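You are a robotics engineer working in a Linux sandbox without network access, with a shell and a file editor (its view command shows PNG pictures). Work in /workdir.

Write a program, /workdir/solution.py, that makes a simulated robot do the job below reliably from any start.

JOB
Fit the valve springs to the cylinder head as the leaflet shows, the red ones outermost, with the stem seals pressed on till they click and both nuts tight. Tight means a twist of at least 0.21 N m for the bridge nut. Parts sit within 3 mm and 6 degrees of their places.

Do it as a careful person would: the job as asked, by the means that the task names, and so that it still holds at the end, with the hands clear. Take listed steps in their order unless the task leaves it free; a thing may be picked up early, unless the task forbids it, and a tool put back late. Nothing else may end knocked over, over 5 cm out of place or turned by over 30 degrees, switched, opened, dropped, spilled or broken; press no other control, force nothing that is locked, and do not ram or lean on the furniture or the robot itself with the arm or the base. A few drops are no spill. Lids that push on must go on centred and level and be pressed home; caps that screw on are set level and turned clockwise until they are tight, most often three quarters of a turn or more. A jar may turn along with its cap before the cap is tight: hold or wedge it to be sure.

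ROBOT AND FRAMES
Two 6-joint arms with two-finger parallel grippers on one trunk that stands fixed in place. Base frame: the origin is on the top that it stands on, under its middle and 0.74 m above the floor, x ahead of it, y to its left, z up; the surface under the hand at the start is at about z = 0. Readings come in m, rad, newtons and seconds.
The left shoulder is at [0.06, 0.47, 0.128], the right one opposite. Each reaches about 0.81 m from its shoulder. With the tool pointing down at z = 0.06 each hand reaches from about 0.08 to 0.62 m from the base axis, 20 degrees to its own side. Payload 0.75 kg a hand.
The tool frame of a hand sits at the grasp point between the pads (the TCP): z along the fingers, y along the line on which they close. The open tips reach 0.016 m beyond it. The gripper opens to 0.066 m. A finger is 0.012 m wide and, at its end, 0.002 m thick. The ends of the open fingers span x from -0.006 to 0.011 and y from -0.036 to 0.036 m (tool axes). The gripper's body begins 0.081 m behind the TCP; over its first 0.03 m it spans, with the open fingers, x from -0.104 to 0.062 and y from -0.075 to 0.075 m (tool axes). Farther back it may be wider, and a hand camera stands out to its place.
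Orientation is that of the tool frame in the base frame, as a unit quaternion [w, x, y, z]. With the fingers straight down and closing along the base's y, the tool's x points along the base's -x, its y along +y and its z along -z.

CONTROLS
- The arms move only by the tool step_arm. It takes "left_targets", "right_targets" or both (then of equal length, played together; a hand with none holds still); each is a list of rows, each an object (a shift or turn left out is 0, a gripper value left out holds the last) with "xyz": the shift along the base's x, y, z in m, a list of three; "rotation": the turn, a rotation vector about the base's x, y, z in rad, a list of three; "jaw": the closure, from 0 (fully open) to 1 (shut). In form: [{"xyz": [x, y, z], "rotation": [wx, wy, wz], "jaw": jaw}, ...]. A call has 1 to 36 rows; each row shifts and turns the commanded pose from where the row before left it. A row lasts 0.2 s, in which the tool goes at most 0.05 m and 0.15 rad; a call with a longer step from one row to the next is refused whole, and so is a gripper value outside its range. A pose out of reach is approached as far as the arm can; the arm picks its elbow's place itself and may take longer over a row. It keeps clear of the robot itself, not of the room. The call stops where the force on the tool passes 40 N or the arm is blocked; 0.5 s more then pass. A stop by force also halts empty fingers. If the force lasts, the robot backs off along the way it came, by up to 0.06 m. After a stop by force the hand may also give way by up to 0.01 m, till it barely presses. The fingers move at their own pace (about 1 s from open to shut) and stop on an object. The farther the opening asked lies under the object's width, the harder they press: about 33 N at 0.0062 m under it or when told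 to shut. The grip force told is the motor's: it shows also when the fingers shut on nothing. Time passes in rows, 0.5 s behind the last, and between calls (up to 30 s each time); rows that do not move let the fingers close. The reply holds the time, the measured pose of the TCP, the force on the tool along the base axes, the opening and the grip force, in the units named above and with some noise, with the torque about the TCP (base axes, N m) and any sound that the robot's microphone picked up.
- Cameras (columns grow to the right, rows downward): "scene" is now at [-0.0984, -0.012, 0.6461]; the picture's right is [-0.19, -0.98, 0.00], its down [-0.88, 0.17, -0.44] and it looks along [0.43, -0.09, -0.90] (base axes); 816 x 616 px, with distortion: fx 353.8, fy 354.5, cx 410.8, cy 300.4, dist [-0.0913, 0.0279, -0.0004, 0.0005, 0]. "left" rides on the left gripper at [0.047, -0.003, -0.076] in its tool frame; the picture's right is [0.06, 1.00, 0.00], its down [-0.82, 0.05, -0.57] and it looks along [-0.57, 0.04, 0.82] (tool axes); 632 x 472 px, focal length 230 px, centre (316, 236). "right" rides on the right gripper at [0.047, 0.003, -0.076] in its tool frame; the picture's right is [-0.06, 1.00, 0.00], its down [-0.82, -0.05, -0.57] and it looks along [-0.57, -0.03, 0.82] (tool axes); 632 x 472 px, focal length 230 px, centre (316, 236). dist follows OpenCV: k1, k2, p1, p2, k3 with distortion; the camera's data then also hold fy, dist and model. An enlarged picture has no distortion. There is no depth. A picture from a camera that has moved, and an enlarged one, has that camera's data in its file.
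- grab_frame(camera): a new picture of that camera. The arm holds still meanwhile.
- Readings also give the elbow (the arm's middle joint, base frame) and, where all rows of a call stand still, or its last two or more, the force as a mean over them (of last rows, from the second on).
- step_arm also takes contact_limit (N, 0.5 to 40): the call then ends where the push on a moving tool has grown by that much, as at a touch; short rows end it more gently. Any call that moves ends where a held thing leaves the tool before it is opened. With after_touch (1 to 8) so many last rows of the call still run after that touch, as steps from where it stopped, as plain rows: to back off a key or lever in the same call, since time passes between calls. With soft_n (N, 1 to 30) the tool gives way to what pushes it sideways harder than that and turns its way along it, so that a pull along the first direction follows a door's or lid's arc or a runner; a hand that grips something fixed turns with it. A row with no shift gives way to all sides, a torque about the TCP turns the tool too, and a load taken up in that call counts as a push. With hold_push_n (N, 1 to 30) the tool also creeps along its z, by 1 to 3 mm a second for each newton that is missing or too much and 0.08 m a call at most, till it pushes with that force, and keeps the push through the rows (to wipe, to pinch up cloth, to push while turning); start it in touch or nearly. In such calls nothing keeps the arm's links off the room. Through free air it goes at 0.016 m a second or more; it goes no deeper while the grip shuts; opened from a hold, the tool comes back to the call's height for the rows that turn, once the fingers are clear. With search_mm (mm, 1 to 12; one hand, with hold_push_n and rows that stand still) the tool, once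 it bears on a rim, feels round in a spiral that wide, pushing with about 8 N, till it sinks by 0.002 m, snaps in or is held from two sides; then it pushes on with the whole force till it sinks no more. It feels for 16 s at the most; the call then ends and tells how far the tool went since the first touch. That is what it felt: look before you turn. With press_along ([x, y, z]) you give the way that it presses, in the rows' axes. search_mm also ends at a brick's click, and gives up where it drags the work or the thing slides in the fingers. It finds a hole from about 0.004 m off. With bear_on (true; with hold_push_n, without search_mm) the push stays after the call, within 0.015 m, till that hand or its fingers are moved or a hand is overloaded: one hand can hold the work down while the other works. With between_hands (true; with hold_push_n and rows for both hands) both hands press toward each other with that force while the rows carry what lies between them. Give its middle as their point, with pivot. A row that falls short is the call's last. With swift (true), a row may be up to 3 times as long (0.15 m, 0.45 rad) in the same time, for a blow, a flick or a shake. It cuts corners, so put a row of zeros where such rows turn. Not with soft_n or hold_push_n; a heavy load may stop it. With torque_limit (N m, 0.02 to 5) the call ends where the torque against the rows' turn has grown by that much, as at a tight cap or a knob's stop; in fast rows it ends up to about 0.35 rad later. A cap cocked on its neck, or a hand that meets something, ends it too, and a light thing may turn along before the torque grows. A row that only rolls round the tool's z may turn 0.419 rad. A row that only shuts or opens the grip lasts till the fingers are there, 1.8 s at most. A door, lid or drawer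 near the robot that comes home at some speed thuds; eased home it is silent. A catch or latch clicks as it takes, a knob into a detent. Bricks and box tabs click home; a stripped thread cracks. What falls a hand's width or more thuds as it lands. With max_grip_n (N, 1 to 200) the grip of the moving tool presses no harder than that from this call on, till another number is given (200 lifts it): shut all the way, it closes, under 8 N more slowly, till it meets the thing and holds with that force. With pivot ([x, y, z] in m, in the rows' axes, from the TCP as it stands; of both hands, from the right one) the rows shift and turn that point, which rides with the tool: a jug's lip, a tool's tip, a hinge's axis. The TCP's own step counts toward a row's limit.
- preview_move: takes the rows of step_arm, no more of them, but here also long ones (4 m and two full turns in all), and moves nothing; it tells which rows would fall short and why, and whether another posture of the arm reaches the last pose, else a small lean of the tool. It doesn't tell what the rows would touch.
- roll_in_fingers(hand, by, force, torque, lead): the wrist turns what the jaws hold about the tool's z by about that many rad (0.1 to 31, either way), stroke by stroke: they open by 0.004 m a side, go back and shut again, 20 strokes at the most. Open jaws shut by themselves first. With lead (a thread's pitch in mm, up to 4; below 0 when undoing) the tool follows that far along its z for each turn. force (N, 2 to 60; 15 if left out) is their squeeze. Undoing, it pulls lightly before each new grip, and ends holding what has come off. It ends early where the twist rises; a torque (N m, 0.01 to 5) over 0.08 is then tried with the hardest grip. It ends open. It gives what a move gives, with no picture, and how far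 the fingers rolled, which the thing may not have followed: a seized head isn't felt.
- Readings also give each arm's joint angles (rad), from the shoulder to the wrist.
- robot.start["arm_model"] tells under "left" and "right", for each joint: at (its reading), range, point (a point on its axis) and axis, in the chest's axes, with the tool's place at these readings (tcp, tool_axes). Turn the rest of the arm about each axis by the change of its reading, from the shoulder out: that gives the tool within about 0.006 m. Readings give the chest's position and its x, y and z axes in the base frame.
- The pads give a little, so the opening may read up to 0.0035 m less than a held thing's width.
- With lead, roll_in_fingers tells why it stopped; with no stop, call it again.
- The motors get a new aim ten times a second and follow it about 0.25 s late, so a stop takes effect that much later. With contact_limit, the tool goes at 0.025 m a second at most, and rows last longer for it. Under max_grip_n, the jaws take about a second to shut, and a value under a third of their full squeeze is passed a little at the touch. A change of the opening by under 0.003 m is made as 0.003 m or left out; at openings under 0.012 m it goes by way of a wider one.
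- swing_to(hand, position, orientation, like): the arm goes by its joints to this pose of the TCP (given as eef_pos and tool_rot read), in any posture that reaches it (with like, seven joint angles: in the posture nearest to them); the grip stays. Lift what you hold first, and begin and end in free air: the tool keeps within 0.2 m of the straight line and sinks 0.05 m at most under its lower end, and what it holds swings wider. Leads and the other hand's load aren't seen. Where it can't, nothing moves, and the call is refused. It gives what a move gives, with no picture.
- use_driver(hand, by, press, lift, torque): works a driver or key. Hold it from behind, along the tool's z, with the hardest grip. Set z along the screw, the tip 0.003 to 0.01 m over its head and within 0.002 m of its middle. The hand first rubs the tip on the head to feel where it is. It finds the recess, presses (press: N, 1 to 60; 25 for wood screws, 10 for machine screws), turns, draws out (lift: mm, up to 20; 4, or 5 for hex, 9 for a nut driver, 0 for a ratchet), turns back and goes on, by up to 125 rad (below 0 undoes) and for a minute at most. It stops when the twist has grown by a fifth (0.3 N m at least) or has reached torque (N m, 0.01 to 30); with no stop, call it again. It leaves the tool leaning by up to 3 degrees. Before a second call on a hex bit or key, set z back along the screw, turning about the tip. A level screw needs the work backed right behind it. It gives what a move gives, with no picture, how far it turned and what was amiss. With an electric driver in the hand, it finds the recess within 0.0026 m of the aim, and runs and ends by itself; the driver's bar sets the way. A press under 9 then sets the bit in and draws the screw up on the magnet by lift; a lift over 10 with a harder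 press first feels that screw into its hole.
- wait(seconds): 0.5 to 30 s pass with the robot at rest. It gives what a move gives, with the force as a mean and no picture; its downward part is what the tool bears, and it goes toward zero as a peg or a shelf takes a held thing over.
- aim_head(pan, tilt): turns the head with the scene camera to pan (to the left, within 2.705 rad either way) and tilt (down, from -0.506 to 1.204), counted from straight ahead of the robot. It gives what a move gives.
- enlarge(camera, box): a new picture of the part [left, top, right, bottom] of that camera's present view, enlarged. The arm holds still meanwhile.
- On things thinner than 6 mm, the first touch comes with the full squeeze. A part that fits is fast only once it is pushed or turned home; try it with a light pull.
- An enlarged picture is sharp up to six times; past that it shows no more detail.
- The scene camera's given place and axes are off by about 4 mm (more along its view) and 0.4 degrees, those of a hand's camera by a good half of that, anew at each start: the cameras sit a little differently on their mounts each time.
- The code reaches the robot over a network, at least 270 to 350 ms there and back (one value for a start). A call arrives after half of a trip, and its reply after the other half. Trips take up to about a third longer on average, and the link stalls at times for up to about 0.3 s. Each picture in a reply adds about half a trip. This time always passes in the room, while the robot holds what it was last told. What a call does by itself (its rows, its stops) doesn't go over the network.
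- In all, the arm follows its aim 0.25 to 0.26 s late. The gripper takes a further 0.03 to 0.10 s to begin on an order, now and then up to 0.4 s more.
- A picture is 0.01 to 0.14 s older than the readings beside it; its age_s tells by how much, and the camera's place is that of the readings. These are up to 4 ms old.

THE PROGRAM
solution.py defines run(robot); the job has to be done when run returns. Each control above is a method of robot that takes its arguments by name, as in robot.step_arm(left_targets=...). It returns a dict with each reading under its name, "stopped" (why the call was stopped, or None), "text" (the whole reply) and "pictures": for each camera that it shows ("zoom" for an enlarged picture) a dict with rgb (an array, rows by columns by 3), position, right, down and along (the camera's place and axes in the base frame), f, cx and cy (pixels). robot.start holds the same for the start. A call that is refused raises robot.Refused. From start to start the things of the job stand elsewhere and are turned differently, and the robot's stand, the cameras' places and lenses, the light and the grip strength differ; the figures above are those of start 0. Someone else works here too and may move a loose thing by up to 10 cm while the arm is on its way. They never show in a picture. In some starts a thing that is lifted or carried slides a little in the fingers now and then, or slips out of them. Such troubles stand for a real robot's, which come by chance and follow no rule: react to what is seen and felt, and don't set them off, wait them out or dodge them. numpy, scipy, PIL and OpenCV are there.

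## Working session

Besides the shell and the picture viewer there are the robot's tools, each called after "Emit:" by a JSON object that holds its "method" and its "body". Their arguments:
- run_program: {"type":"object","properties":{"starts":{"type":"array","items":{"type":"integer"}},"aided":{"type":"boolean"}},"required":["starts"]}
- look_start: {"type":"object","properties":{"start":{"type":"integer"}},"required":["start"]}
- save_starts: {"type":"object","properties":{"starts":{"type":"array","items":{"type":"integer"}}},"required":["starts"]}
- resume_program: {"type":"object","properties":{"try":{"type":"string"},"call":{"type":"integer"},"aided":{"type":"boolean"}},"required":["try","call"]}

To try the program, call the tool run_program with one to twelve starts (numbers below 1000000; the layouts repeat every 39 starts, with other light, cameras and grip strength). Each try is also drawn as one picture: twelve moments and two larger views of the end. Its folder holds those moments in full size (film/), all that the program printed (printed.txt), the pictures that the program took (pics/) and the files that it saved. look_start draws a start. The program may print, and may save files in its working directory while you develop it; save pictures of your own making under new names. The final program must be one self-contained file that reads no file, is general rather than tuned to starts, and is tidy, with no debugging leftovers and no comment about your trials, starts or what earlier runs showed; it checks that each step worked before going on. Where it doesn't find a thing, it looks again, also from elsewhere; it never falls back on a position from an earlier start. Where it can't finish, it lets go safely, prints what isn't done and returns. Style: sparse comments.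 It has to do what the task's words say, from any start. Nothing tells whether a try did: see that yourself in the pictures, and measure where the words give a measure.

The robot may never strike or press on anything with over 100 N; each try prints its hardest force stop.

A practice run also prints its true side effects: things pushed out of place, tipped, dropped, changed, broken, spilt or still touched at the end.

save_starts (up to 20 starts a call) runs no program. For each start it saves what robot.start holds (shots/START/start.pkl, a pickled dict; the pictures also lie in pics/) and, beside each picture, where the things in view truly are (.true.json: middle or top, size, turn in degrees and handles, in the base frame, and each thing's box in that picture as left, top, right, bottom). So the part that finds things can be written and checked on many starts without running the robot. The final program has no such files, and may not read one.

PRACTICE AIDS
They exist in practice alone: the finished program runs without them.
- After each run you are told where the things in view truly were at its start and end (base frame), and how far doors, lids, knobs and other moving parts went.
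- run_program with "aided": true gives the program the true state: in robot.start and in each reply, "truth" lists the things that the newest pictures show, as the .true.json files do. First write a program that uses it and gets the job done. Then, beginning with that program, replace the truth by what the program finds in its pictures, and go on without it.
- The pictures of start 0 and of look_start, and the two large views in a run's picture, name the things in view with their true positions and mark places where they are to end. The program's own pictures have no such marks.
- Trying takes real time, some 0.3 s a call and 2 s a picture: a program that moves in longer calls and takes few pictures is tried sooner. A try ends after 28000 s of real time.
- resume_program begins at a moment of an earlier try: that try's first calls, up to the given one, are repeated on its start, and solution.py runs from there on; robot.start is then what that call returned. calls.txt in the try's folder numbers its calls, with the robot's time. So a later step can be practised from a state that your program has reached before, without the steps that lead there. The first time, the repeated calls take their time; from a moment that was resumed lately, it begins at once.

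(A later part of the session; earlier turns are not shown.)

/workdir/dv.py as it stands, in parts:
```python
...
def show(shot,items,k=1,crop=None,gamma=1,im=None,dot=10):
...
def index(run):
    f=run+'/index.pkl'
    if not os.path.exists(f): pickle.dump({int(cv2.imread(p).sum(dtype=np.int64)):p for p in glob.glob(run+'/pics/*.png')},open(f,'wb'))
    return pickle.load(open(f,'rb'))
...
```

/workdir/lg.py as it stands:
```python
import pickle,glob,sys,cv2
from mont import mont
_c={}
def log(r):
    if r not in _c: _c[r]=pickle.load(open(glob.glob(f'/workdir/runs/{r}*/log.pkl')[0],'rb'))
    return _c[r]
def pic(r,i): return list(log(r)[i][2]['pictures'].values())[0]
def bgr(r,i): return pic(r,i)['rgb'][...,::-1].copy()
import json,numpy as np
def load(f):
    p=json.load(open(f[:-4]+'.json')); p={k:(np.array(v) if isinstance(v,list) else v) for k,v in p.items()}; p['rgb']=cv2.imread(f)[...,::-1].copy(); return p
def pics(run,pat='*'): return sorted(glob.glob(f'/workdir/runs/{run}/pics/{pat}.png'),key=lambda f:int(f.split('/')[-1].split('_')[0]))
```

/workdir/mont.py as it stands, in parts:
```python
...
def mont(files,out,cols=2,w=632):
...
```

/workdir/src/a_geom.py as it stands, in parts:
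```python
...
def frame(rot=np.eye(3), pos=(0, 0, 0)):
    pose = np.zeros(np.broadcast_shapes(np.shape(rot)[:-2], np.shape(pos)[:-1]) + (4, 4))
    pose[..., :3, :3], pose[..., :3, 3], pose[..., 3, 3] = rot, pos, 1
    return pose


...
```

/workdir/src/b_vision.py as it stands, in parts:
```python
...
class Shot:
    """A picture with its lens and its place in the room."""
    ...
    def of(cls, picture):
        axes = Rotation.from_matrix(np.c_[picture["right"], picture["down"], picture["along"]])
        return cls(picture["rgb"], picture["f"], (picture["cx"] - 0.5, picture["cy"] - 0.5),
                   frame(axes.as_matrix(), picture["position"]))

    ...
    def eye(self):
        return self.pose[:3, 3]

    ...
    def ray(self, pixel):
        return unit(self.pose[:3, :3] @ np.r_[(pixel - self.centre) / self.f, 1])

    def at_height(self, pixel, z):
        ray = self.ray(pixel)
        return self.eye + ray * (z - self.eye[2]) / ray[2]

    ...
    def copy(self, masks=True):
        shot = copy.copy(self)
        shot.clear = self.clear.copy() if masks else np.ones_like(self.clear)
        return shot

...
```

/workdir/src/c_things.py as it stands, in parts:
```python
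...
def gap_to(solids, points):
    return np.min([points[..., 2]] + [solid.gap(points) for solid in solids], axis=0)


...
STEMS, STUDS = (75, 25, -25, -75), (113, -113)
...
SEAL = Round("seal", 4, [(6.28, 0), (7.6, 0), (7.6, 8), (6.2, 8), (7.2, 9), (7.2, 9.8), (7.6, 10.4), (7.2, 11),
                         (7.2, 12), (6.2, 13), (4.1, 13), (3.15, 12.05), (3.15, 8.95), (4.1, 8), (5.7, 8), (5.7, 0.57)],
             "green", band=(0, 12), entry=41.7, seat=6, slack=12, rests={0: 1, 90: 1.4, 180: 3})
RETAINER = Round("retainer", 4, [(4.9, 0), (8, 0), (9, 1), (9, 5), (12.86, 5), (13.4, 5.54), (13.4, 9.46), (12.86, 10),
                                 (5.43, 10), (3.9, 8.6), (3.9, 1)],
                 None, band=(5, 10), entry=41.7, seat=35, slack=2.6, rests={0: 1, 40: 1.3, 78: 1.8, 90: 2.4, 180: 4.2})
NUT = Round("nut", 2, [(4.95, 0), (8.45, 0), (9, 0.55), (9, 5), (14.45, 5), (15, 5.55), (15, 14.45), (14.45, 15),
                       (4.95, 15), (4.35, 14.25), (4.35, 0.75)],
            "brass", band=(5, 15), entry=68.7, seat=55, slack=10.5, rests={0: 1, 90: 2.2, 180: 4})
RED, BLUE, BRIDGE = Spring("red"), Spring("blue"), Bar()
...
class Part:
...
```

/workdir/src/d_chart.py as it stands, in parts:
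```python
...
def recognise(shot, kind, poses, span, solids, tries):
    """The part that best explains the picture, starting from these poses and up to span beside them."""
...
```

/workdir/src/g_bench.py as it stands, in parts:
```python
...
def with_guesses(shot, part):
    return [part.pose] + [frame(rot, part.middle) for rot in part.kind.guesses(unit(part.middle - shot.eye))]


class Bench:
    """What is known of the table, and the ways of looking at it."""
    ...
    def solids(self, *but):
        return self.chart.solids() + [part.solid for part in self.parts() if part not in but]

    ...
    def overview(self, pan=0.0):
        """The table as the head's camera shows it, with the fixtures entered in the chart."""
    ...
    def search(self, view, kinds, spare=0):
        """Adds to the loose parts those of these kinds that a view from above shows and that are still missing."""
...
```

```bash
cd /workdir && cat replay.py | head -80; cat src/z_dev.py; ls tmp/*.py; ls runs/044_start324/pics | grep png | awk -F_ '$1>=575 && $1<=612' | tr '\n' ' '; sed -n 520,552p runs/044_start324/calls.txt | tr '\n' ';'
```

```text
# replay.py RUNGLOB [all] : re-runs the kept rechecks and compares with the truth
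from dv import *
def nearest(truth,kind,p):
    c=[x for x in truth if all(w in x['name'] for w in kind.name.split())]
    return min(c,key=lambda x:norm(x['centre']-p)) if c else None
def one(f):
    shot,truth,part,poses,span,solids=kept(f); b=Bench.__new__(Bench); b.solids=lambda but=None:solids
    old=part.pose; t=time.time(); got=[]
    globals()['note']=lambda *a:None
    import dv; dv.note=lambda *a:None; dv.draw=lambda tag,sh,shape,pose,c:got.append((sh,pose))
    b.recheck(shot,part,poses,span,-1); dt=time.time()-t
    tt=nearest(truth,part.kind,part.middle); tilt=angle(part.pose[:3,2],UP)/DEG
    if tt is None: return f,part,None,0,dt,got[-1],shot.f,None
    d=abs(tilt-tt['tilt']); d=min(d,abs(180-tilt-tt['tilt'])) if part.kind.either_way else d
    return f,part,(part.middle-tt['centre'])*1e3,d,dt,got[-1],shot.f,tt['tilt']
if __name__=='__main__':
    import multiprocessing as mp
    fs=sorted(glob.glob('runs/%s*/keep/*recheck.pkl'%sys.argv[1])); mode=sys.argv[2] if len(sys.argv)>2 else 'zoom'
    for r in set(f.split('/keep/')[0] for f in fs): index(r)
    fs=[f for f in fs if mode=='all' or (unp(f)[1]>260)==(mode=='zoom')]
    if len(sys.argv)>3: fs=[f for f in fs if sys.argv[3] in unp(f)[6][0].kind.name]
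    def job(f):
        f,part,e,d,dt,(sh,pose),ff,tt=one(f); bad=e is None or d>4 or abs(e[2])>2.5 or norm(e)>16
        im=show(sh.facing(pose[:3,3],part.kind.size/110,part.kind.size*1.4),[(part.kind.detail,pose)],1.3,dot=12,gamma=0.75) if bad or part.merit<SURE else None
        return f,repr(part),part.kind.name,part.merit,e,d,dt,ff,tt,bad,im
    with mp.Pool(2) as P: R=P.map(job,fs,4)
    ims=[]; by={}
    for f,s,name,merit,e,d,dt,ff,tt,bad,im in R:
        if im is not None:
            print(len(ims),f[5:-12].replace('_start','/').replace('/keep',''),s,'true t',tt,'err',None if e is None else e.round(1),'f%.0f'%ff,'BAD' if bad else ''); cv2.putText(im,str(len(ims)),(4,16),0,0.6,(0,255,255),2); ims.append(im)
        if not bad: by.setdefault(name,[]).append((merit,*e,d,dt))
    for k,v in by.items(): v=np.array(v); print(k,len(v),'merit min %.2f med %.2f'%(v[:,0].min(),np.median(v[:,0])),'err',v[:,1:4].mean(0).round(1),v[:,1:4].std(0).round(1),'tilt %.1f max %.1f'%(v[:,4].mean(),v[:,4].max()),'%.1fs'%v[:,5].mean())
    if ims: mont(ims[:24],'tmp/m.png',6,300)


# ================================================================ development wrapper
import io, os, pickle, time, traceback
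np.set_printoptions(precision=2, suppress=True, linewidth=200)
Part.__repr__ = lambda p: "%s %.2f [%.1f %.1f %.1f] t%.0f" % (p.kind.name, p.merit, *p.middle * 1e3, angle(p.pose[:3, 2], UP) / DEG)
_LOG = open("log.txt", "w", buffering=1)
_D = {"n": 0, "clock": 0, "t0": time.time(), "calls": [], "truth": [], "k": 0}
_NAMED = {k: v for k, v in dict(HEAD=HEAD, LEAFLET=LEAFLET, B0=BOARDS[0], B1=BOARDS[1], SEAL=SEAL, RED=RED, BLUE=BLUE, RETAINER=RETAINER, NUT=NUT, BRIDGE=BRIDGE).items()}


def note(*a):
    print("%4d %5.0f" % (_D["n"], _D["clock"]), *a, file=_LOG)


def truth(name, near):
    c = [t for t in _D["truth"] if all(w in t["name"] for w in name.split()) and (name == "bridge") == (t["name"] == "spring bridge")]
    if c: t = min(c, key=lambda t: norm(t["centre"] - near)); note("  TRUTH", t["name"], t["centre"], "tilt", t["tilt"])


def draw(tag, shot, shape, pose, crop=None):
    os.makedirs("dr", exist_ok=True)
    _, px, _ = drawn(shot, shape, pose)
    im = np.ascontiguousarray(shot.rgb[..., ::-1]); ok = shot.sample(shot.clear, px)[0] > 0
    if crop:
        c = (px.max(0) + px.min(0)) / 2; h = max(np.ptp(px, axis=0) / [4 / 3, 1]) / 2 * 1.5; k = max(min(180 / h, 4), 0.5)
        M = np.array([[k, 0, 240 - k * c[0]], [0, k, 180 - k * c[1]]]); im = cv2.warpAffine(im, M, (480, 360), flags=cv2.INTER_CUBIC); px = px * k + M[:, 2]
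    im = (255 * (im / 255.) ** 0.75).astype("u1")
    for u, o in zip(px, ok):
        if abs(u).max() < 5000: cv2.circle(im, tuple((u * 16).round().astype(int).tolist()), 6, (255, 0, 255) if o else (128, 128, 128), -1, cv2.LINE_AA, 4)
    _D["k"] += 1
    cv2.imwrite("dr/%04d_%03d_%s.jpg" % (_D["n"], _D["k"] % 1000, tag), im, [cv2.IMWRITE_JPEG_QUALITY, 88])


class _Robot:
    def __init__(s, robot):
        s.r, s.start, s.Refused = robot, robot.start, robot.Refused

    def __getattr__(s, name):
        def call(**kw):
            _D["n"] += 1
            if _D["clock"] > 2700: raise RuntimeError("dev time cap")
            try:
                r = getattr(s.r, name)(**kw)
            except s.Refused as e:
                note("   REFUSED", name, e); raise
            _D["clock"] = r.get("clock", _D["clock"]); _D["last"] = r
            if "truth" in r: _D["truth"] = r["truth"]
            _D["calls"].append((_D["n"], name, kw, {k: v for k, v in r.items() if k != "pictures"}))
            if name in ("step_arm", "roll_in_fingers", "wait"):
                h = kw.get("hand") or ("left" if "left_targets" in kw else "right"); rows = kw.get(h + "_targets", [])
                opts = {k: v for k, v in kw.items() if "targets" not in k}
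                d = np.sum([x.get("xyz", (0, 0, 0)) for x in rows], 0) * 1e3
                head = r["text"].split("clock")[0].strip().replace("\n", " ")
                tail = {k: v for k, v in r.items() if not k.startswith(("left", "right", "chest", "head ")) and k not in ("text", "pictures", "truth", "stopped", "clock", "stops so far")} or ""
                note("      >", name[:4], h[0], len(rows), np.round(d, 1), *[x["jaw"] for x in rows[:1] if "jaw" in x], opts or "", "pos", np.array(r[h + "_eef_pos"]) * 1e3, "F", np.array(r[h + "_wrist_force"]), "w %.1f" % (r[h + "_grip_width"] * 1e3), r["stopped"] or "", head[:300], tail)
            return r
        return call


class _Pick(pickle.Pickler):
    def persistent_id(s, o):
        if isinstance(o, _Robot): return "robot"
        for k, v in _NAMED.items():
            if o is v: return k
        if isinstance(o, type) and o.__name__ in globals() and globals()[o.__name__] is o and o.__module__ == __name__: return "class:" + o.__name__


def checkpoint(job, name, **extra):
    with open("cp_%s.pkl" % name, "wb") as f: _Pick(f, 2).dump((job, _D["n"], extra))
    note("=== checkpoint", name, "call", _D["n"], "real %.0f" % (time.time() - _D["t0"]))


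def keep(tag, shot, *rest):
    os.makedirs("keep", exist_ok=True); _D["k"] += 1
    with open("keep/%04d_%03d_%s.pkl" % (_D["n"], _D["k"] % 1000, tag), "wb") as f:
        _Pick(f, 2).dump((int(shot.rgb.sum(dtype=np.int64)), shot.f, shot.centre, shot.pose, cv2.imencode(".png", shot.clear)[1], _D["truth"], rest))


def restore(path, robot):
    class U(pickle.Unpickler):
        def persistent_load(s, k): return robot if k == "robot" else globals()[k[6:]] if k.startswith("class:") else _NAMED[k]
    job, _D["n"], extra = U(open(path, "rb")).load()
    return job, extra


_final_run = globals().get("run")


def run(robot):
    try:
        (globals().get("experiment") or _final_run)(_Robot(robot))
    except Exception:
        note(traceback.format_exc()); print(traceback.format_exc()[-700:])
    finally:
        note("end real %.0f cpu %.0f" % (time.time() - _D["t0"], time.process_time()), "rss", __import__("resource").getrusage(0).ru_maxrss // 1024)
        pickle.dump(_D["calls"], open("calls.pkl", "wb"))
tmp/allz.py
tmp/b1.py
tmp/before.py
tmp/col.py
tmp/e.py
tmp/e1.py
tmp/e2.py
tmp/e3.py
tmp/e4.py
tmp/e5.py
tmp/ed1.py
tmp/ed2.py
tmp/ed3.py
tmp/edit1.py
tmp/edit2.py
tmp/edit3.py
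tmp/edit4.py
tmp/edit5.py
tmp/fing.py
tmp/fix.py
tmp/fr.py
tmp/fr2.py
tmp/h1.py
tmp/hand_t.py
tmp/head.py
tmp/jo.py
tmp/jumps.py
tmp/leaf.py
tmp/misses.py
tmp/mont.py
tmp/mos.py
tmp/odd.py
tmp/parts.py
tmp/q.py
tmp/rest.py
tmp/s1.py
tmp/s2.py
tmp/seq.py
tmp/spr_list.py
tmp/spr_t.py
tmp/spr_t2.py
tmp/spr_t3.py
tmp/spr_t4.py
tmp/spr_t5.py
tmp/st.py
tmp/surv.py
tmp/t.py
tmp/t0.py
tmp/t1.py
tmp/t10.py
tmp/t11.py
tmp/t2.py
tmp/t3.py
tmp/t4.py
tmp/t5.py
tmp/t6.py
tmp/t7.py
tmp/t8.py
tmp/t9.py
tmp/weak.py
576_zoom.png 583_right.png 584_zoom.png 587_scene.png 588_zoom.png 589_zoom.png 590_zoom.png 591_zoom.png 592_zoom.png 593_zoom.png 594_zoom.png 595_zoom.png 596_zoom.png 597_zoom.png 598_zoom.png 599_zoom.png 602_right.png 603_zoom.png 605_right.png 606_zoom.png 610_zoom.png 520 903.9 s step_arm;521 904.2 s enlarge;522 916.3 s step_arm;523 918.1 s step_arm;524 918.4 s enlarge;525 921.4 s step_arm;526 924.2 s step_arm;527 925.5 s step_arm;528 927.9 s step_arm;529 929.1 s step_arm;530 934.4 s step_arm;531 934.7 s grab_frame;532 935.2 s enlarge;533 940.4 s step_arm;534 941.8 s aim_head;535 942.1 s grab_frame;536 942.5 s enlarge;537 943.0 s enlarge;538 943.4 s enlarge;539 943.9 s enlarge;540 944.3 s enlarge;541 944.8 s enlarge;542 945.2 s enlarge;543 945.7 s enlarge;544 946.1 s enlarge;545 946.6 s enlarge;546 947.0 s enlarge;547 947.5 s enlarge;548 955.0 s step_arm;549 960.1 s step_arm;550 960.5 s grab_frame;551 961.0 s enlarge;552 965.7 s step_arm;
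```

```bash
cd /workdir && cat dv.py | head -60; grep -n "^LIKELY\|^SURE\|LIKELY, SURE\|SURE, LIKELY" solution.py; sed -n 475,542p solution.py; sed -n 1345,1444p solution.py
```

```text
# development helpers around the sources
import sys,glob,time; sys.path.insert(0,'/workdir')
from lg import *
for _f in sorted(glob.glob('/workdir/src/[a-y]_*.py')): exec(compile(open(_f).read(),_f,'exec'))
def note(*a): print(*a)
def draw(*a): pass
np.set_printoptions(precision=3,suppress=True,linewidth=170)
def qm(q): return Rotation.from_quat([q[1],q[2],q[3],q[0]]).as_matrix()
def toolpose(r,h): return frame(qm(r[h+'_tool_rot']),r[h+'_eef_pos'])
def show(shot,items,k=1,crop=None,gamma=1,im=None,dot=10):
    im=cv2.resize((255*(shot.rgb[...,::-1]/255.)**gamma).astype('u1'),None,fx=k,fy=k,interpolation=cv2.INTER_CUBIC); al=[]
    for j,(shape,pose) in enumerate(items):
        _,px,_=drawn(shot,shape,pose); ok=shot.sample(shot.clear,px)[0]>0; al.append(px)
        for u,o in zip((px+0.5)*k-0.5,ok):
            if abs(u).max()<5000: cv2.circle(im,tuple((u*16).round().astype(int).tolist()),dot,[(255,0,255),(0,255,255),(255,255,0)][j%3] if o else (128,128,128),-1,cv2.LINE_AA,4)
    if crop:
        px=np.vstack(al)*k; c=(px.max(0)+px.min(0))/2; h=max(np.ptp(px,axis=0)/[4/3,1])/2*crop
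        im=cv2.getRectSubPix(im,(int(h*8/3),int(2*h)),tuple(map(float,c)))
    return im
def bundle(make,g,free,obs,reaches,sig=None,prior=spread(0.02,0.3)):
    """obs: list of [shots-with-args, pose]; make(g,arg)->shape.  Parameters by numeric slopes at the matched points."""
    g0=dict(g); P0=[o[1] for o in obs]
    for reach in reaches:
        nf=len(free); N=nf+6*len(obs); H=np.zeros((N,N)); b=np.zeros(N); med=[]; cache={}
        def mk(k,arg):
            if (k,arg) not in cache: cache[k,arg]=make(g if k is None else {**g,k:g[k]+0.02},arg)
            return cache[k,arg]
        for i,(shots,pose) in enumerate(obs):
            for shot,arg in shots:
                pts,px,n=drawn(shot,mk(None,arg),pose); off,pl,_=trace(shot,px,n,reach); J=np.zeros((len(px),N))
                for j,k in enumerate(free):
                    p2,_,_=drawn(shot,mk(k,arg),pose); d=p2[np.argmin(norm(pts[:,None]-p2[None]),1)]-pts if len(p2)!=len(pts) else p2-pts
                    d[norm(d)>0.08*MM]=0; J[:,j]=((shot.pixels(pts+d)-px)*n).sum(1)/0.02
                for j in range(6):
                    J[:,nf+6*i+j]=((shot.pixels(carry(twisted(pose,np.eye(6)[j]*1e-5)@inv(pose),pts))-px)*n).sum(1)/1e-5
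                s=max(0.4,reach/4); w=pl/(1+(off/s)**2)/s**2; H+=J.T@(J*w[:,None]); b+=J.T@(w*off); med+=list(abs(off[pl>0]))
            sl=slice(nf+6*i,nf+6*i+6); H[sl,sl]+=prior; b[sl]+=prior@twist(P0[i],pose)
        for j,k in enumerate(free):
            s=(sig or {}).get(k,1.0); H[j,j]+=1/s**2; b[j]+=(g0[k]-g[k])/s**2
        x=np.linalg.solve(H,b); g={**g,**{k:g[k]+x[j] for j,k in enumerate(free)}}
        for i,o in enumerate(obs): o[1]=twisted(o[1],x[nf+6*i:nf+6*i+6])
    print('med %.2f'%np.median(med),{k:round(float(g[k]),2) for k in free})
    return g
def keep(*a): pass
def checkpoint(*a,**k): pass
NAMED=dict(HEAD=HEAD, LEAFLET=LEAFLET, B0=BOARDS[0], B1=BOARDS[1], SEAL=SEAL, RED=RED, BLUE=BLUE, RETAINER=RETAINER, NUT=NUT, BRIDGE=BRIDGE, robot=None)
Part.__repr__ = lambda p: "%s %.2f [%.1f %.1f %.1f] t%.0f" % (p.kind.name, p.merit, *p.middle * 1e3, angle(p.pose[:3, 2], UP) / DEG)
class U(pickle.Unpickler):
    def find_class(s,m,n): return Exception if n=='Refused' else super().find_class(m,n)
    def persistent_load(s,k): return globals()[k[6:]] if k.startswith('class:') else NAMED[k]
def unp(f): return U(open(f,'rb')).load()
import os
def index(run):
    f=run+'/index.pkl'
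    if not os.path.exists(f): pickle.dump({int(cv2.imread(p).sum(dtype=np.int64)):p for p in glob.glob(run+'/pics/*.png')},open(f,'wb'))
    return pickle.load(open(f,'rb'))
def kept(f):
    key,ff,c,pose,clear,truth,rest=unp(f); shot=Shot(cv2.imread(index(f.split('/keep/')[0])[key])[...,::-1].copy(),ff,c,pose); shot.clear=cv2.imdecode(clear,0)
    return (shot,truth)+tuple(rest)
846:SURE, LIKELY = 0.18, 0.05
def agreement(shot, shape, pose, reach=1.5):
    """The share of the shape's edges in view that the picture shows, in the direction that fares worst."""
    _, pixels, normals = drawn(shot, shape, pose)
    offset, plain, in_view = trace(shot, pixels, normals, reach)
    weights = (normals @ circle(12)[:6, :2].T) ** 2 * in_view[:, None]
    return ((plain * np.exp(-(offset / reach) ** 2)) @ weights / (weights.sum(0) + 3 + 0.04 * in_view.sum())).min()


def nearby(eye, pose, tilts, depths):
    """The pose tilted by these degrees about its x and y, and moved by these mm away from the eye."""
    rots = turn([(a * DEG, b * DEG, 0) for a in tilts for b in tilts])
    return np.concatenate([shifted(pose @ frame(rots), unit(pose[:3, 3] - eye) * depth * MM) for depth in depths])


def sweep(shot, shape, poses, span, blur=1.0, level=False, colour=1.5):
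    """Slides each pose across the picture by up to span pixels; gives (score, pose), best first."""
    ways = cv2.GaussianBlur(shot.ridges * shot.clear[..., None], (0, 0), blur)
    layers = [ways[..., 0], ways[..., 1]]
    if shape.tint and colour:
        layers.append(cv2.GaussianBlur(shot.blot(shape.tint, 7, True), (0, 0), blur))
    padded = np.pad(layers, ((0, 0), (2 * span + 1,) * 2, (2 * span + 1,) * 2))
    windows = np.lib.stride_tricks.sliding_window_view(padded, (2 * span + 1,) * 2, (1, 2))
    grid = np.arange(-span, span + 1) / max(span, 1)
    far = 0.05 * (grid[:, None] ** 2 + grid ** 2)

    def summed(layer, pixels, weights):
        u, v = (pixels.round().astype(int) + span + 1).clip(0, np.array(windows.shape[2:0:-1]) - 1).T
        return np.tensordot(weights.astype(np.float32), windows[layer, v, u], 1)

    drawings = [drawn(shot, shape, pose)[1:] for pose in poses]
    usual, found = np.mean([len(pixels) for pixels, _ in drawings]), []
    for pose, (pixels, normals) in zip(poses, drawings):
        score = (sum(summed(k, pixels, doubled(normals)[:, k]) for k in (0, 1)) - 0.15 * len(pixels)) / usual - far
        if shape.tint and colour:
            outer, out = rim(pixels)
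            beside = np.r_[pixels[outer] - 2 * out, pixels[outer] + 2 * out]
            score += summed(2, beside, np.repeat((colour, -colour), len(out)) / len(out))
        v, u = np.unravel_index(score.argmax(), score.shape)
        here = shot.pixels(pose[:3, 3])
        there = here + (u - span, v - span)
        if level:
            pose = frame(pose[:3, :3], shot.at_height(there, pose[2, 3]))
        else:
            swing = frame(shortest_turn(shot.ray(here), shot.ray(there)))
            pose = shifted(swing @ shifted(pose, -shot.eye), shot.eye)
        found.append((score[v, u], pose))
    return sorted(found, key=lambda item: -item[0])


def explained(shot, shape, pose, hull):
    """The share of the picture's edges within the part's outline that the shape accounts for."""
    _, pixels, normals = drawn(shot, shape, pose)
    stroke = normals[:, ::-1] * (-1, 1) * 0.6 * shape.gap * shot.f / norm(pose[:3, 3] - shot.eye)
    lines = np.ones(shot.clear.shape, np.uint8)
    cv2.polylines(lines, np.stack([pixels - stroke, pixels + stroke], 1).round().astype(np.int32), False, 0)
    weight = shot.slopes[..., 0] ** 0.5 * norm(shot.slopes[..., 1:]) ** 2 * shot.covered(carry(pose, hull), 3)
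    near = np.exp(-(cv2.distanceTransform(lines, cv2.DIST_L2, 3) / 2.5) ** 2)
    return (weight * near).sum() / (weight.sum() + 1e-6)


def filled(shot, shape, pose):
    """How far the shape's outline and the patch of its colour are the same."""
    inside, blot = shot.covered(carry(pose, shape.hull)), shot.blot(shape.tint, 7, True)
    near = cv2.dilate(inside, np.ones((15, 15)))
    return (blot * inside).sum() / (np.maximum(blot * near, inside).sum() + 1e-6)


# ---------------------------------------------------------------- the things of the job


def resting(kind, tilt, yaws, spot):
    """Poses of a part that rests on the table with its axis at this angle from upright."""
    rot = about(EY, tilt * DEG)
    spins = SPINS if 0 < tilt < 180 else SPINS[:1]
    poses = frame(about(UP, yaws), np.r_[spot, -(kind.hull @ rot[2]).min()])[:, None] @ frame(rot) @ spins
    return poses.reshape(-1, 4, 4)


def squared(part):
    """The part's pose with its y level, so that some of its turns hold the jaws level."""
    if part.kind is BRIDGE:
        return part.pose
    axis = part.pose[:3, 2]
    tilt = angle(axis, UP)
    nearest = round(tilt / (np.pi / 2)) * np.pi / 2
    tilt = nearest if abs(tilt - nearest) < 6 * DEG else tilt
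    return frame(about(UP, np.arctan2(axis[1], axis[0]) * (np.sin(tilt) > 0.01)) @ about(EY, tilt), part.middle)


def choose_grip(arm, part, seat, solids, reluctance):
    """The trouble, the tool's pose and the jaws' width of the grip that gets the part furthest."""
    kind = part.kind
    held, widths, flaws = grips(kind)
    costs, tools = best_turns(arm, squared(part) @ likenesses(kind), held, widths, solids, lead=kind.top + LEAD)
    costs += flaws
    leans = np.round(held[:, [0, 2], 2] @ (1, 1j) + held[:, 1, 2] * 3, 2)
    groups = [np.flatnonzero(leans == lean) for lean in set(leans)]
    few = np.concatenate([rows[costs[rows].argsort()[:4]] for rows in groups])
    few = few[np.isfinite(costs[few])]
    if not len(few):
        return np.inf, None, None
    onward = [fitting(arm, kind, held[few], widths[few], seat, solids)[0]]
    for tilt, regrasps in kind.rests.items():
        rests = resting(kind, tilt, np.zeros(1), (0, 0))
        rests = np.r_[rests, rests @ OVER] if kind.either_way else rests
        onward.append(best_turns(None, rests, held[few], widths[few], [])[0] + REGRASP * regrasps + reluctance)
    total = costs[few] + np.min(onward, axis=0)
    best = few[total.argmin()]
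    return total.min(), tools[best], widths[best]


def opened(tool, width, solids):
    """The tool's pose and the jaws' opening that keep each finger as far off the part as there is room for."""
    plays = np.array([6, 4.5, 3, 1.5]) * MM
    room = [[clearance(solids, tool[None], points)[0] for points in np.split(fingers(width + 2 * play), 2)]
            for play in plays]
    one, other = plays[(np.minimum(room, 1.5 * MM) + 0.4 * plays[:, None]).argmax(0)]
    return shifted(tool, tool[:3, 1] * (one - other) / 2), width + one + other


def free_spots(kind, arms, solids):
    """Places on the table, well apart; first those with room and in easy reach of these arms."""
    spots = np.array(list(itertools.product(np.arange(7, 48) / 100, np.arange(-44, 45) / 100, [0.01])))
    room = np.min([solid.gap(spots) for solid in solids], axis=0) - kind.radius
    away = np.array([norm((spots - SHOULDER[arm.side])[:, :2]) for arm in arms])
    ease = np.minimum(room - kind.size + kind.radius, 0.06) - 0.3 * abs(away - 0.35).max(0)
    ease[(room < 0.015) | (away[0] > 0.6)] = -np.inf
    while np.isfinite(ease.max()):
        spot = spots[ease.argmax()]
        ease[norm(spots - spot) < 0.045] = -np.inf
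        yield spot


def rest_at(arm, heir, spot, tilt, solids):
    """The trouble of setting the held part down there and of the heir's next grip, and the tool's pose."""
    held, kind, yaws = arm.held, arm.held.kind, np.arange(0, 360, 30) * DEG
    poses = resting(kind, tilt, yaws, spot[:2]).reshape(len(yaws), -1, 4, 4)
    if tilt < 90:
        tools = poses @ frame(DOWN, UP * TIP)
    else:
        leans = np.array([-1, 1]) * (tilt - 45) * DEG
        tools = poses[:, ::12, None] @ inv(np.array([held_at(DOWN @ about(EY, a), 0 * UP, 3.5, 0) for a in leans]))
    later = trouble(heir, tools.reshape(-1, 4, 4), 2 * kind.radius + 0.01, solids, lead=kind.top + LEAD)
    later = later.reshape(len(yaws), -1).min(1)
    tools = (np.concatenate([poses, poses @ OVER], 1) if kind.either_way else poses) @ inv(held.pose)
    tools = tools[np.arange(len(yaws)), tools[:, :, 2, 2].argmin(1)]
    costs = trouble(arm, tools, arm.width + 0.01, solids) + (later if tilt == 90 or kind is BRIDGE else later.min())
    costs += 0.08 * backward(arm.side, tools)[:, 5] ** 2
    costs[clearance(solids, shifted(tools @ held.pose, UP * 0.008), kind.hull) < 0.007] = np.inf
    return costs.min(), tools[costs.argmin()]


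def choose_rest(arm, takers, solids):
    """The tool's pose that sets the held part down where the first of the takers to reach it gets it furthest.

    takers tells for each arm what speaks against it.
    """
    kind, options = arm.held.kind, [(np.inf, None)]
    for taker, detour in takers.items():
        spots = [spot for spot in free_spots(kind, (arm, taker), solids)
                 if next((other for other in takers if reaches(other, spot)), None) is taker]
        for (tilt, regrasps), (rank, spot) in itertools.product(kind.rests.items(), enumerate(spots[:30])):
            least = REGRASP * regrasps + detour + 0.02 * rank
            if min(cost for cost, _ in options) > least:
                cost, tool = rest_at(arm, taker, spot, tilt, solids)
                options.append((cost + least, tool))
    cost, tool = min(options, key=lambda option: option[0])
    return tool
```

```bash
cd /workdir && cat > tmp/f324.py <<'E'
from dv import *
import json
R='runs/044_start324/pics/'
def pic(n):
    j=json.load(open(R+n+'.json')); j['rgb']=cv2.imread(R+n+'.png')[...,::-1].copy(); return j
class Fake:
    Refused=Exception
    def __init__(s):
        s.start=pickle.load(open(sorted(glob.glob('shots/*/start.pkl'))[0],'rb')); s.q=[]
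    def load(s,first):
        names=sorted([f[:-4] for f in os.listdir(R) if f.endswith('.png')],key=lambda x:int(x.split('_')[0]))
        k=names.index(first); s.q=names[k:k+13]
    def aim_head(s,**k): pass
    def grab_frame(s,camera): return {'pictures':{camera:pic(s.q.pop(0))}}
    def enlarge(s,**k): return {'pictures':{'zoom':pic(s.q.pop(0))}}
r=Fake(); b=Bench(r); b.park=lambda arm:None
r.load('005_scene'); b.overview()
b.fitted=[(SEAL,y) for y in STEMS]+[(RED,75),(RED,-75),(BLUE,25),(BLUE,-25)]+[(RETAINER,y) for y in STEMS[:3]]
r.load('547_scene'); v=b.overview(); b.search(v,[BRIDGE,NUT]); keepl=list(b.loose); print(keepl)
if __name__=='__main__':
  for n in ('587_scene','664_scene'):
    r.load(n); v=b.overview(); b.loose=list(keepl); b.search(v,[RETAINER],spare=1); print(n,[p for p in b.loose if p.kind is RETAINER])
  ims=[]
  for n,p in (('584_zoom',(0.127,-0.219,0.0134)),('603_zoom',None),('606_zoom',None),('680_zoom',None),('716_zoom',None)):
    s=Shot.of(pic(n)); c=np.array(s.rgb.shape[1::-1])/2
    if p is None: p=s.eye+s.ray(c)*((0.25-s.eye[0])/s.ray(c)[0] if n=='716_zoom' else (0.04-s.eye[2])/s.ray(c)[2])
    else: p=s.at_height(c,p[2])
    part=Part(RETAINER,frame(pos=p))
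    seen=recognise(s,RETAINER,with_guesses(s,part),0.022,b.solids(),8)
    print(n,np.round(p,3),seen,'gap',gap_to(b.chart.solids(),seen.hull).min()*1e3)
    ims.append(cv2.resize(show(s,[(RETAINER.detail,seen.pose)]),(632,472)))
  mont(ims,'tmp/m.png',3,632)
E
./py tmp/f324.py
```

```text
overview head 0.47 [ 0.329 -0.051] 0.0
overview spring board 0.68 [0.32  0.232] 9.2
overview retainer board 0.58 [ 0.363 -0.365] 0.2
overview leaflet 0.78 [ 0.505 -0.015] -4.8
overview head 0.47 [ 0.322 -0.05 ] 0.2
overview spring board 0.69 [0.32  0.232] 9.2
overview retainer board 0.58 [ 0.362 -0.364] 0.2
overview leaflet 0.78 [ 0.505 -0.015] -4.8
  found bridge 0.50 [416.8 -363.6 19.5] t1
  found nut 0.16 [357.7 -449.2 21.3] t0
  found nut 0.14 [251.6 -435.3 7.8] t1
[nut 0.16 [357.7 -449.2 21.3] t0, nut 0.14 [251.6 -435.3 7.8] t1, bridge 0.50 [416.8 -363.6 19.5] t1]
overview head 0.47 [ 0.322 -0.05 ] 0.2
overview spring board 0.69 [0.32  0.232] 9.2
overview retainer board 0.59 [ 0.362 -0.364] 0.2
overview leaflet 0.78 [ 0.505 -0.015] -4.8
  found retainer 0.22 [253.4 -104.6 62.9] t92
  found retainer 0.22 [253.3 7.7 62.2] t92
587_scene [retainer 0.22 [253.4 -104.6 62.9] t92, retainer 0.22 [253.3 7.7 62.2] t92]
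overview head 0.47 [ 0.322 -0.05 ] 0.2
overview spring board 0.69 [0.32  0.232] 9.2
overview retainer board 0.59 [ 0.362 -0.364] 0.2
overview leaflet 0.78 [ 0.505 -0.015] -4.8
  found retainer 0.22 [252.9 7.7 62.9] t92
  found retainer 0.13 [121.2 -217.9 13.9] t117
664_scene [retainer 0.22 [252.9 7.7 62.9] t92, retainer 0.13 [121.2 -217.9 13.9] t117]
584_zoom [ 0.128 -0.224  0.013] retainer 0.19 [128.8 -223.3 14.8] t88 gap 1.4840570833547957
603_zoom [0.267 0.014 0.04 ] retainer 0.12 [282.7 24.8 32.0] t67 gap -30.372608708000403
606_zoom [ 0.271 -0.001  0.04 ] retainer 0.17 [261.3 4.6 57.0] t93 gap -8.347992729319465
680_zoom [0.271 0.005 0.04 ] retainer 0.22 [256.8 3.4 48.8] t32 gap -12.168781330146317
716_zoom [0.25  0.005 0.05 ] retainer 0.32 [256.8 4.6 44.5] t58 gap -7.295328355146902
```

View /workdir/tmp/m.png

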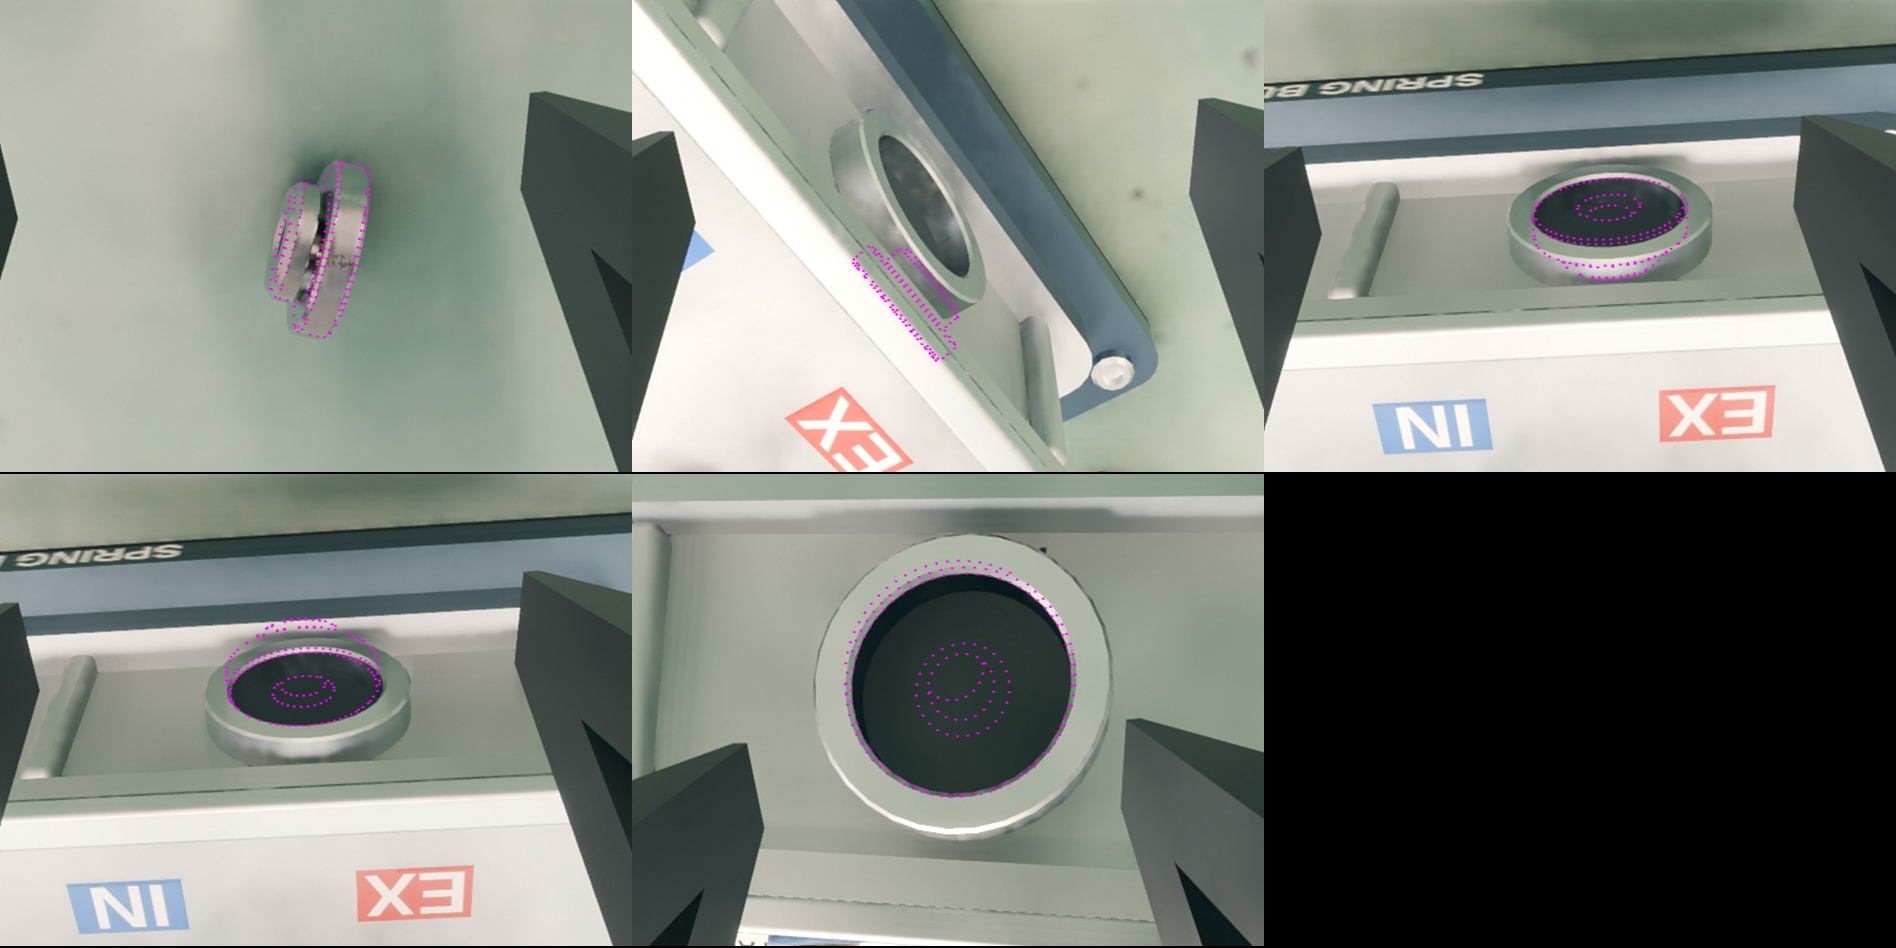

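```bash
cd /workdir && grep -n "#dev" src/g_bench.py src/h_job.py | cut -c1-200; sed -n '/def search/,/def views/p;/def find/,/def forget/p;/def examine/,/def check_load/p' src/g_bench.py; sed -n '/def take/,/def aimed/p;/def persist/,/def back_off/p' src/h_job.py; cat exp/e51.py exp/common.py | head -60
```

```text
src/g_bench.py:73:            note("overview", fixture.name, "%.2f" % merit, pose[:2, 3], "%.1f" % (heading(pose) / DEG))  #dev
src/g_bench.py:101:            for part in found: note("  found", part)  #dev
src/g_bench.py:163:            note("  sight", fixture.name, "%.2f" % merit, span, twist(pose, place) * np.repeat((1e3, 1 / DEG), 3))  #dev
src/g_bench.py:164:            draw("sight", view, shape, pose)  #dev
src/g_bench.py:190:        note("  offsets", self.chart[arm.side] / DEG, self.chart[HEAD], self.chart["scene"] * 1e3)  #dev
src/g_bench.py:227:        keep("recheck", shot, part, poses, span, self.solids(part))  #dev
src/g_bench.py:229:        note("  recheck", seen, "moved", (seen.middle - part.middle) * 1e3)  #dev
src/g_bench.py:230:        draw("part", shot, part.kind.detail, seen.pose, 2)  #dev
src/g_bench.py:248:        note("  held", arm.held.middle * 1e3, arm.held.pose[:3, 2], "width %.1f" % (arm.width * 1e3))  #dev
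src/h_job.py:41:        note("  first", first) if beside else 0  #dev
src/h_job.py:70:        note("  miss", twist(shifted(offset, part.middle), arm.pose) * 1e3)  #dev
src/h_job.py:74:        note("  closed %.1f" % (arm.width * 1e3), "force", arm.force)  #dev
src/h_job.py:130:        note("  over seat", off * 1e3, "tilt %.1f" % (angle(axis, UP) / DEG))  #dev
src/h_job.py:138:        checkpoint(self, "hover_%s%d" % (kind.name[:3], y), rot=rot, y=y)  #dev
src/h_job.py:161:        truth(kind.name, self.seat(kind, y)[:3, 3])  #dev
src/h_job.py:190:        note("  fitting cost %.1f" % costs[0], arm.side, "lean %.0f" % (angle(tools[0, :3, 2], -UP) / DEG))  #dev
src/h_job.py:243:        note("  stroke", torque, stopped, "q6 %.2f" % arm.joints[5], _D["last"][arm.side + "_torque"], _D["last"].get("heard"), "nut in tool", carry(inv(arm.pose), nut.middle) * 1e3) 
src/h_job.py:290:            note("#####", step.__name__, *[getattr(a, "name", a) for a in arguments], "attempt", attempt)  #dev
src/h_job.py:291:            checkpoint(self, "%s_%s_%d" % (step.__name__[:3], "".join(str(getattr(a, "name", a))[:4].strip() for a in arguments), attempt))  #dev
src/h_job.py:299:                note("TROUBLE", setback if isinstance(setback, Trouble) else traceback.format_exc())  #dev
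    def search(self, view, kinds, spare=0):
        """Adds to the loose parts those of these kinds that a view from above shows and that are still missing."""
        coarse = view.scaled(1.2 * MM)
        coarse.clear = coarse.covered(TABLE.at(self.chart.place(HEAD)).corners)
        for solid in ROBOT + [solid.at(self.chart.place(LEAFLET)) for solid in LEAFLET.solids]:
            coarse.hide(solid.corners)
        for solid in HEAD.solids[2 * (spare > 0):]:
            coarse.hide(solid.at(self.chart.place(HEAD)).corners)
        for part in self.parts():
            coarse.hide(part.hull, 4)
        for kind in kinds:
            if kind is RETAINER:
                for peg in BOARDS[0].solids[1:]:
                    coarse.hide(peg.at(self.chart.place(BOARDS[0])).corners)
            missing = kind.count - sum(part.kind is kind for part in self.parts())
            found = lying_about(view, coarse, kind, self.solids(), max(missing, 0) + spare)
            for part in found: note("  found", part)  #dev
            self.loose = found + self.loose

    def views(self):
    def find(self, kind, seat):
        """A loose part of this kind that was seen from close by, and the arm to take it with."""
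        views = None
        while True:
            for part in [part for part in self.loose if part.kind is kind]:
                arm = self.arm_for(part, seat)
                if part in self.loose and self.examine(arm, part):
                    return arm, part
                self.forget(part)
                if views is None:
                    break
            views = views or self.views()
            view = next(views, None)
            if view is None:
                raise Stuck(f"no {kind.name} is to be found")
            self.search(view, [kind], spare=1)

    def forget(self, part):
    def examine(self, arm, part):
        """Looks closely at a loose part and at those beside it, from elsewhere too if in doubt."""
        seen, eyes = [], [eye for eye, point in self.poor_views if norm(point - part.middle) < 0.02]
        arm.jaws(0.05)
        for _ in range(3):
            goal = next((goal for goal in viewpoints(arm, part, self.solids(part))
                         if all(norm((goal @ arm.mount)[:3, 3] - eye) > 0.06 for eye in eyes)), None)
            if goal is None:
                break
            eyes.append((goal @ arm.mount)[:3, 3])
            self.poor_views.append((eyes[-1], part.middle))
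            self.travel(arm, goal)
            wide = arm.look()
            for fixture in self.chart.known:
                if fixture is not LEAFLET and norm(self.chart.place(fixture)[:3, 3] - part.middle) < 0.2:
                    self.sight(arm, wide, fixture)
            for other in self.loose:
                beside = other is not part and norm(other.middle - part.middle) < 0.06 + other.kind.size
                if beside and not seen and arm.blind(arm.pose[None], other.hull)[0] < 0.2:
                    self.recheck(arm.past_fingers(wide), other, [other.pose], 0.01, SURE)
            shot = arm.past_fingers(arm.look(around(part.middle, part.kind.size + 0.024)))
            if self.recheck(shot, part, with_guesses(shot, part), 0.022, 1.5 * LIKELY):
                self.poor_views.pop()
                again = any(part.kind.alike(part.pose, pose) and norm(pose[:3, 3] - part.middle) < 4 * MM
                            for pose in seen)
                if part.merit > SURE or again and (part.kind.shape.tint or part.merit > 0.75 * SURE):
                    self.loose = [other for other in self.loose
                                  if other is part or norm(other.middle - part.middle) > 0.006]
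                    return True
                seen.append(part.pose)
            elif not seen:
                break
        return False

    def recheck(self, shot, part, poses, span, least):
        keep("recheck", shot, part, poses, span, self.solids(part))  #dev
        seen = recognise(shot, part.kind, poses, span, self.solids(part), 8)
        note("  recheck", seen, "moved", (seen.middle - part.middle) * 1e3)  #dev
        draw("part", shot, part.kind.detail, seen.pose, 2)  #dev
        sunk = gap_to(self.chart.solids(), seen.hull).min() < -6 * MM
        found = seen.merit > (SURE if sunk or norm(seen.middle - part.middle) > span + 0.01 else least)
        if found:
            part.pose, part.merit = seen.pose, seen.merit
        return found

    def check_load(self, arm):
    def take(self, arm, part, seat, reluctance):
        """Picks a part up."""
        kind, solids, lying = part.kind, self.solids(part), self.grounded(part)
        cost, tool, width = choose_grip(arm, lying, seat, solids, reluctance)
        if not np.isfinite(cost):
            self.loose = sorted(self.loose, key=lambda other: other is part)
            raise Trouble(f"there is no room to grip a {kind.name}")
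        tool, opening = opened(tool, width, solids)
        offset = shifted(tool, -lying.middle)
        ahead = shifted(offset, -offset[:3, 2] * (kind.top + LEAD))
        lifts = np.arange(0, 0.08, 0.004)[:, None] * UP
        room = clearance(solids, shifted(ahead, lying.middle + lifts), fingers(opening))
        lift = lifts[(room > 0.007).argmax()]
        arm.shunned.append(tool)
        arm.jaws(opening)
        self.travel(arm, shifted(ahead, part.middle + lift))
        shot = arm.past_fingers(arm.look(around(part.middle, kind.size + 0.012)))
        if not self.recheck(shot, part, [part.pose], 0.012, LIKELY):
            raise Trouble(f"a {kind.name} is no longer where it was")
        arm.settle(shifted(ahead, part.middle + lift), UP * TIP, 1.5 * MM, 4 * MM, 3)
        if lift.any():
            arm.settle(shifted(ahead, part.middle), UP * TIP, 1.5 * MM, 3 * MM, 3, contact_limit=18)
        arm.settle(shifted(offset, part.middle), UP * TIP, 1 * MM, 0.8 * MM, 5, contact_limit=18)
        note("  miss", twist(shifted(offset, part.middle), arm.pose) * 1e3)  #dev
        if norm(offset[:3, 3] + part.middle - arm.pose[:3, 3]) > 5 * MM:
            raise Trouble(f"the {arm.side} hand does not get at a {kind.name}")
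        arm.jaws(0)
        note("  closed %.1f" % (arm.width * 1e3), "force", arm.force)  #dev
        if arm.width < width - 5 * MM:
            arm.jaws(opening)
            raise Trouble(f"the fingers missed a {kind.name}")
        self.forget(part)
        arm.held = Part(kind, centred(kind, inv(arm.pose) @ part.pose))
        arm.rise(0.03, 0.008)
        arm.shunned.pop()
        self.check_load(arm)

    def aimed(self, arm, rot, y, height):
    def persist(self, step, *arguments):
        """Tries a step until it has worked."""
        why = "it did not work"
        for attempt in range(10):
            note("#####", step.__name__, *[getattr(a, "name", a) for a in arguments], "attempt", attempt)  #dev
            checkpoint(self, "%s_%s_%d" % (step.__name__[:3], "".join(str(getattr(a, "name", a))[:4].strip() for a in arguments), attempt))  #dev
            try:
                if step(*arguments, attempt):
                    for arm in self.arms:
                        arm.shunned, self.poor_views = [], []
                    return
            except self.setbacks as setback:
                why = str(setback)
                note("TROUBLE", setback if isinstance(setback, Trouble) else traceback.format_exc())  #dev
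                for arm in self.arms:
                    self.back_off(arm)
        raise Stuck(why)

    def back_off(self, arm):
_take = Job.take
def _forced(job, arm, part, seat, reluctance):
    Job.take = _take
    arm.shunned.append(choose_grip(arm, job.grounded(part), seat, job.solids(part), reluctance)[1])
    raise Trouble("forced")
Job.take = _forced
def experiment(robot):
    job = Job(robot)
    job.persist(job.prepare)
    seals = [p for p in job.loose if p.kind is SEAL]
    first = min(seals, key=lambda p: norm(p.middle[:2] - (0.307, 0.101)))
    job.loose = [first] + [p for p in job.loose if p.kind is not SEAL]
    try:
        job.ensure(SEAL, 75)
        print("ok")
    except Stuck as e:
        print("stuck", e)
    job.retire()
def miss(job, arm, y):
    k = arm.held.kind
    note("MISS foot", (carry(arm.load.pose, -UP * k.top * np.sign(arm.load.pose[2, 2])) - job.seat(k, y)[:3, 3] + UP * k.seat) * 1e3, "axis", arm.load.pose[:3, 2])
def truth(name):
    note("TRUTH", [(t["centre"], t["tilt"]) for t in _D["truth"] if name in t["name"]])
```

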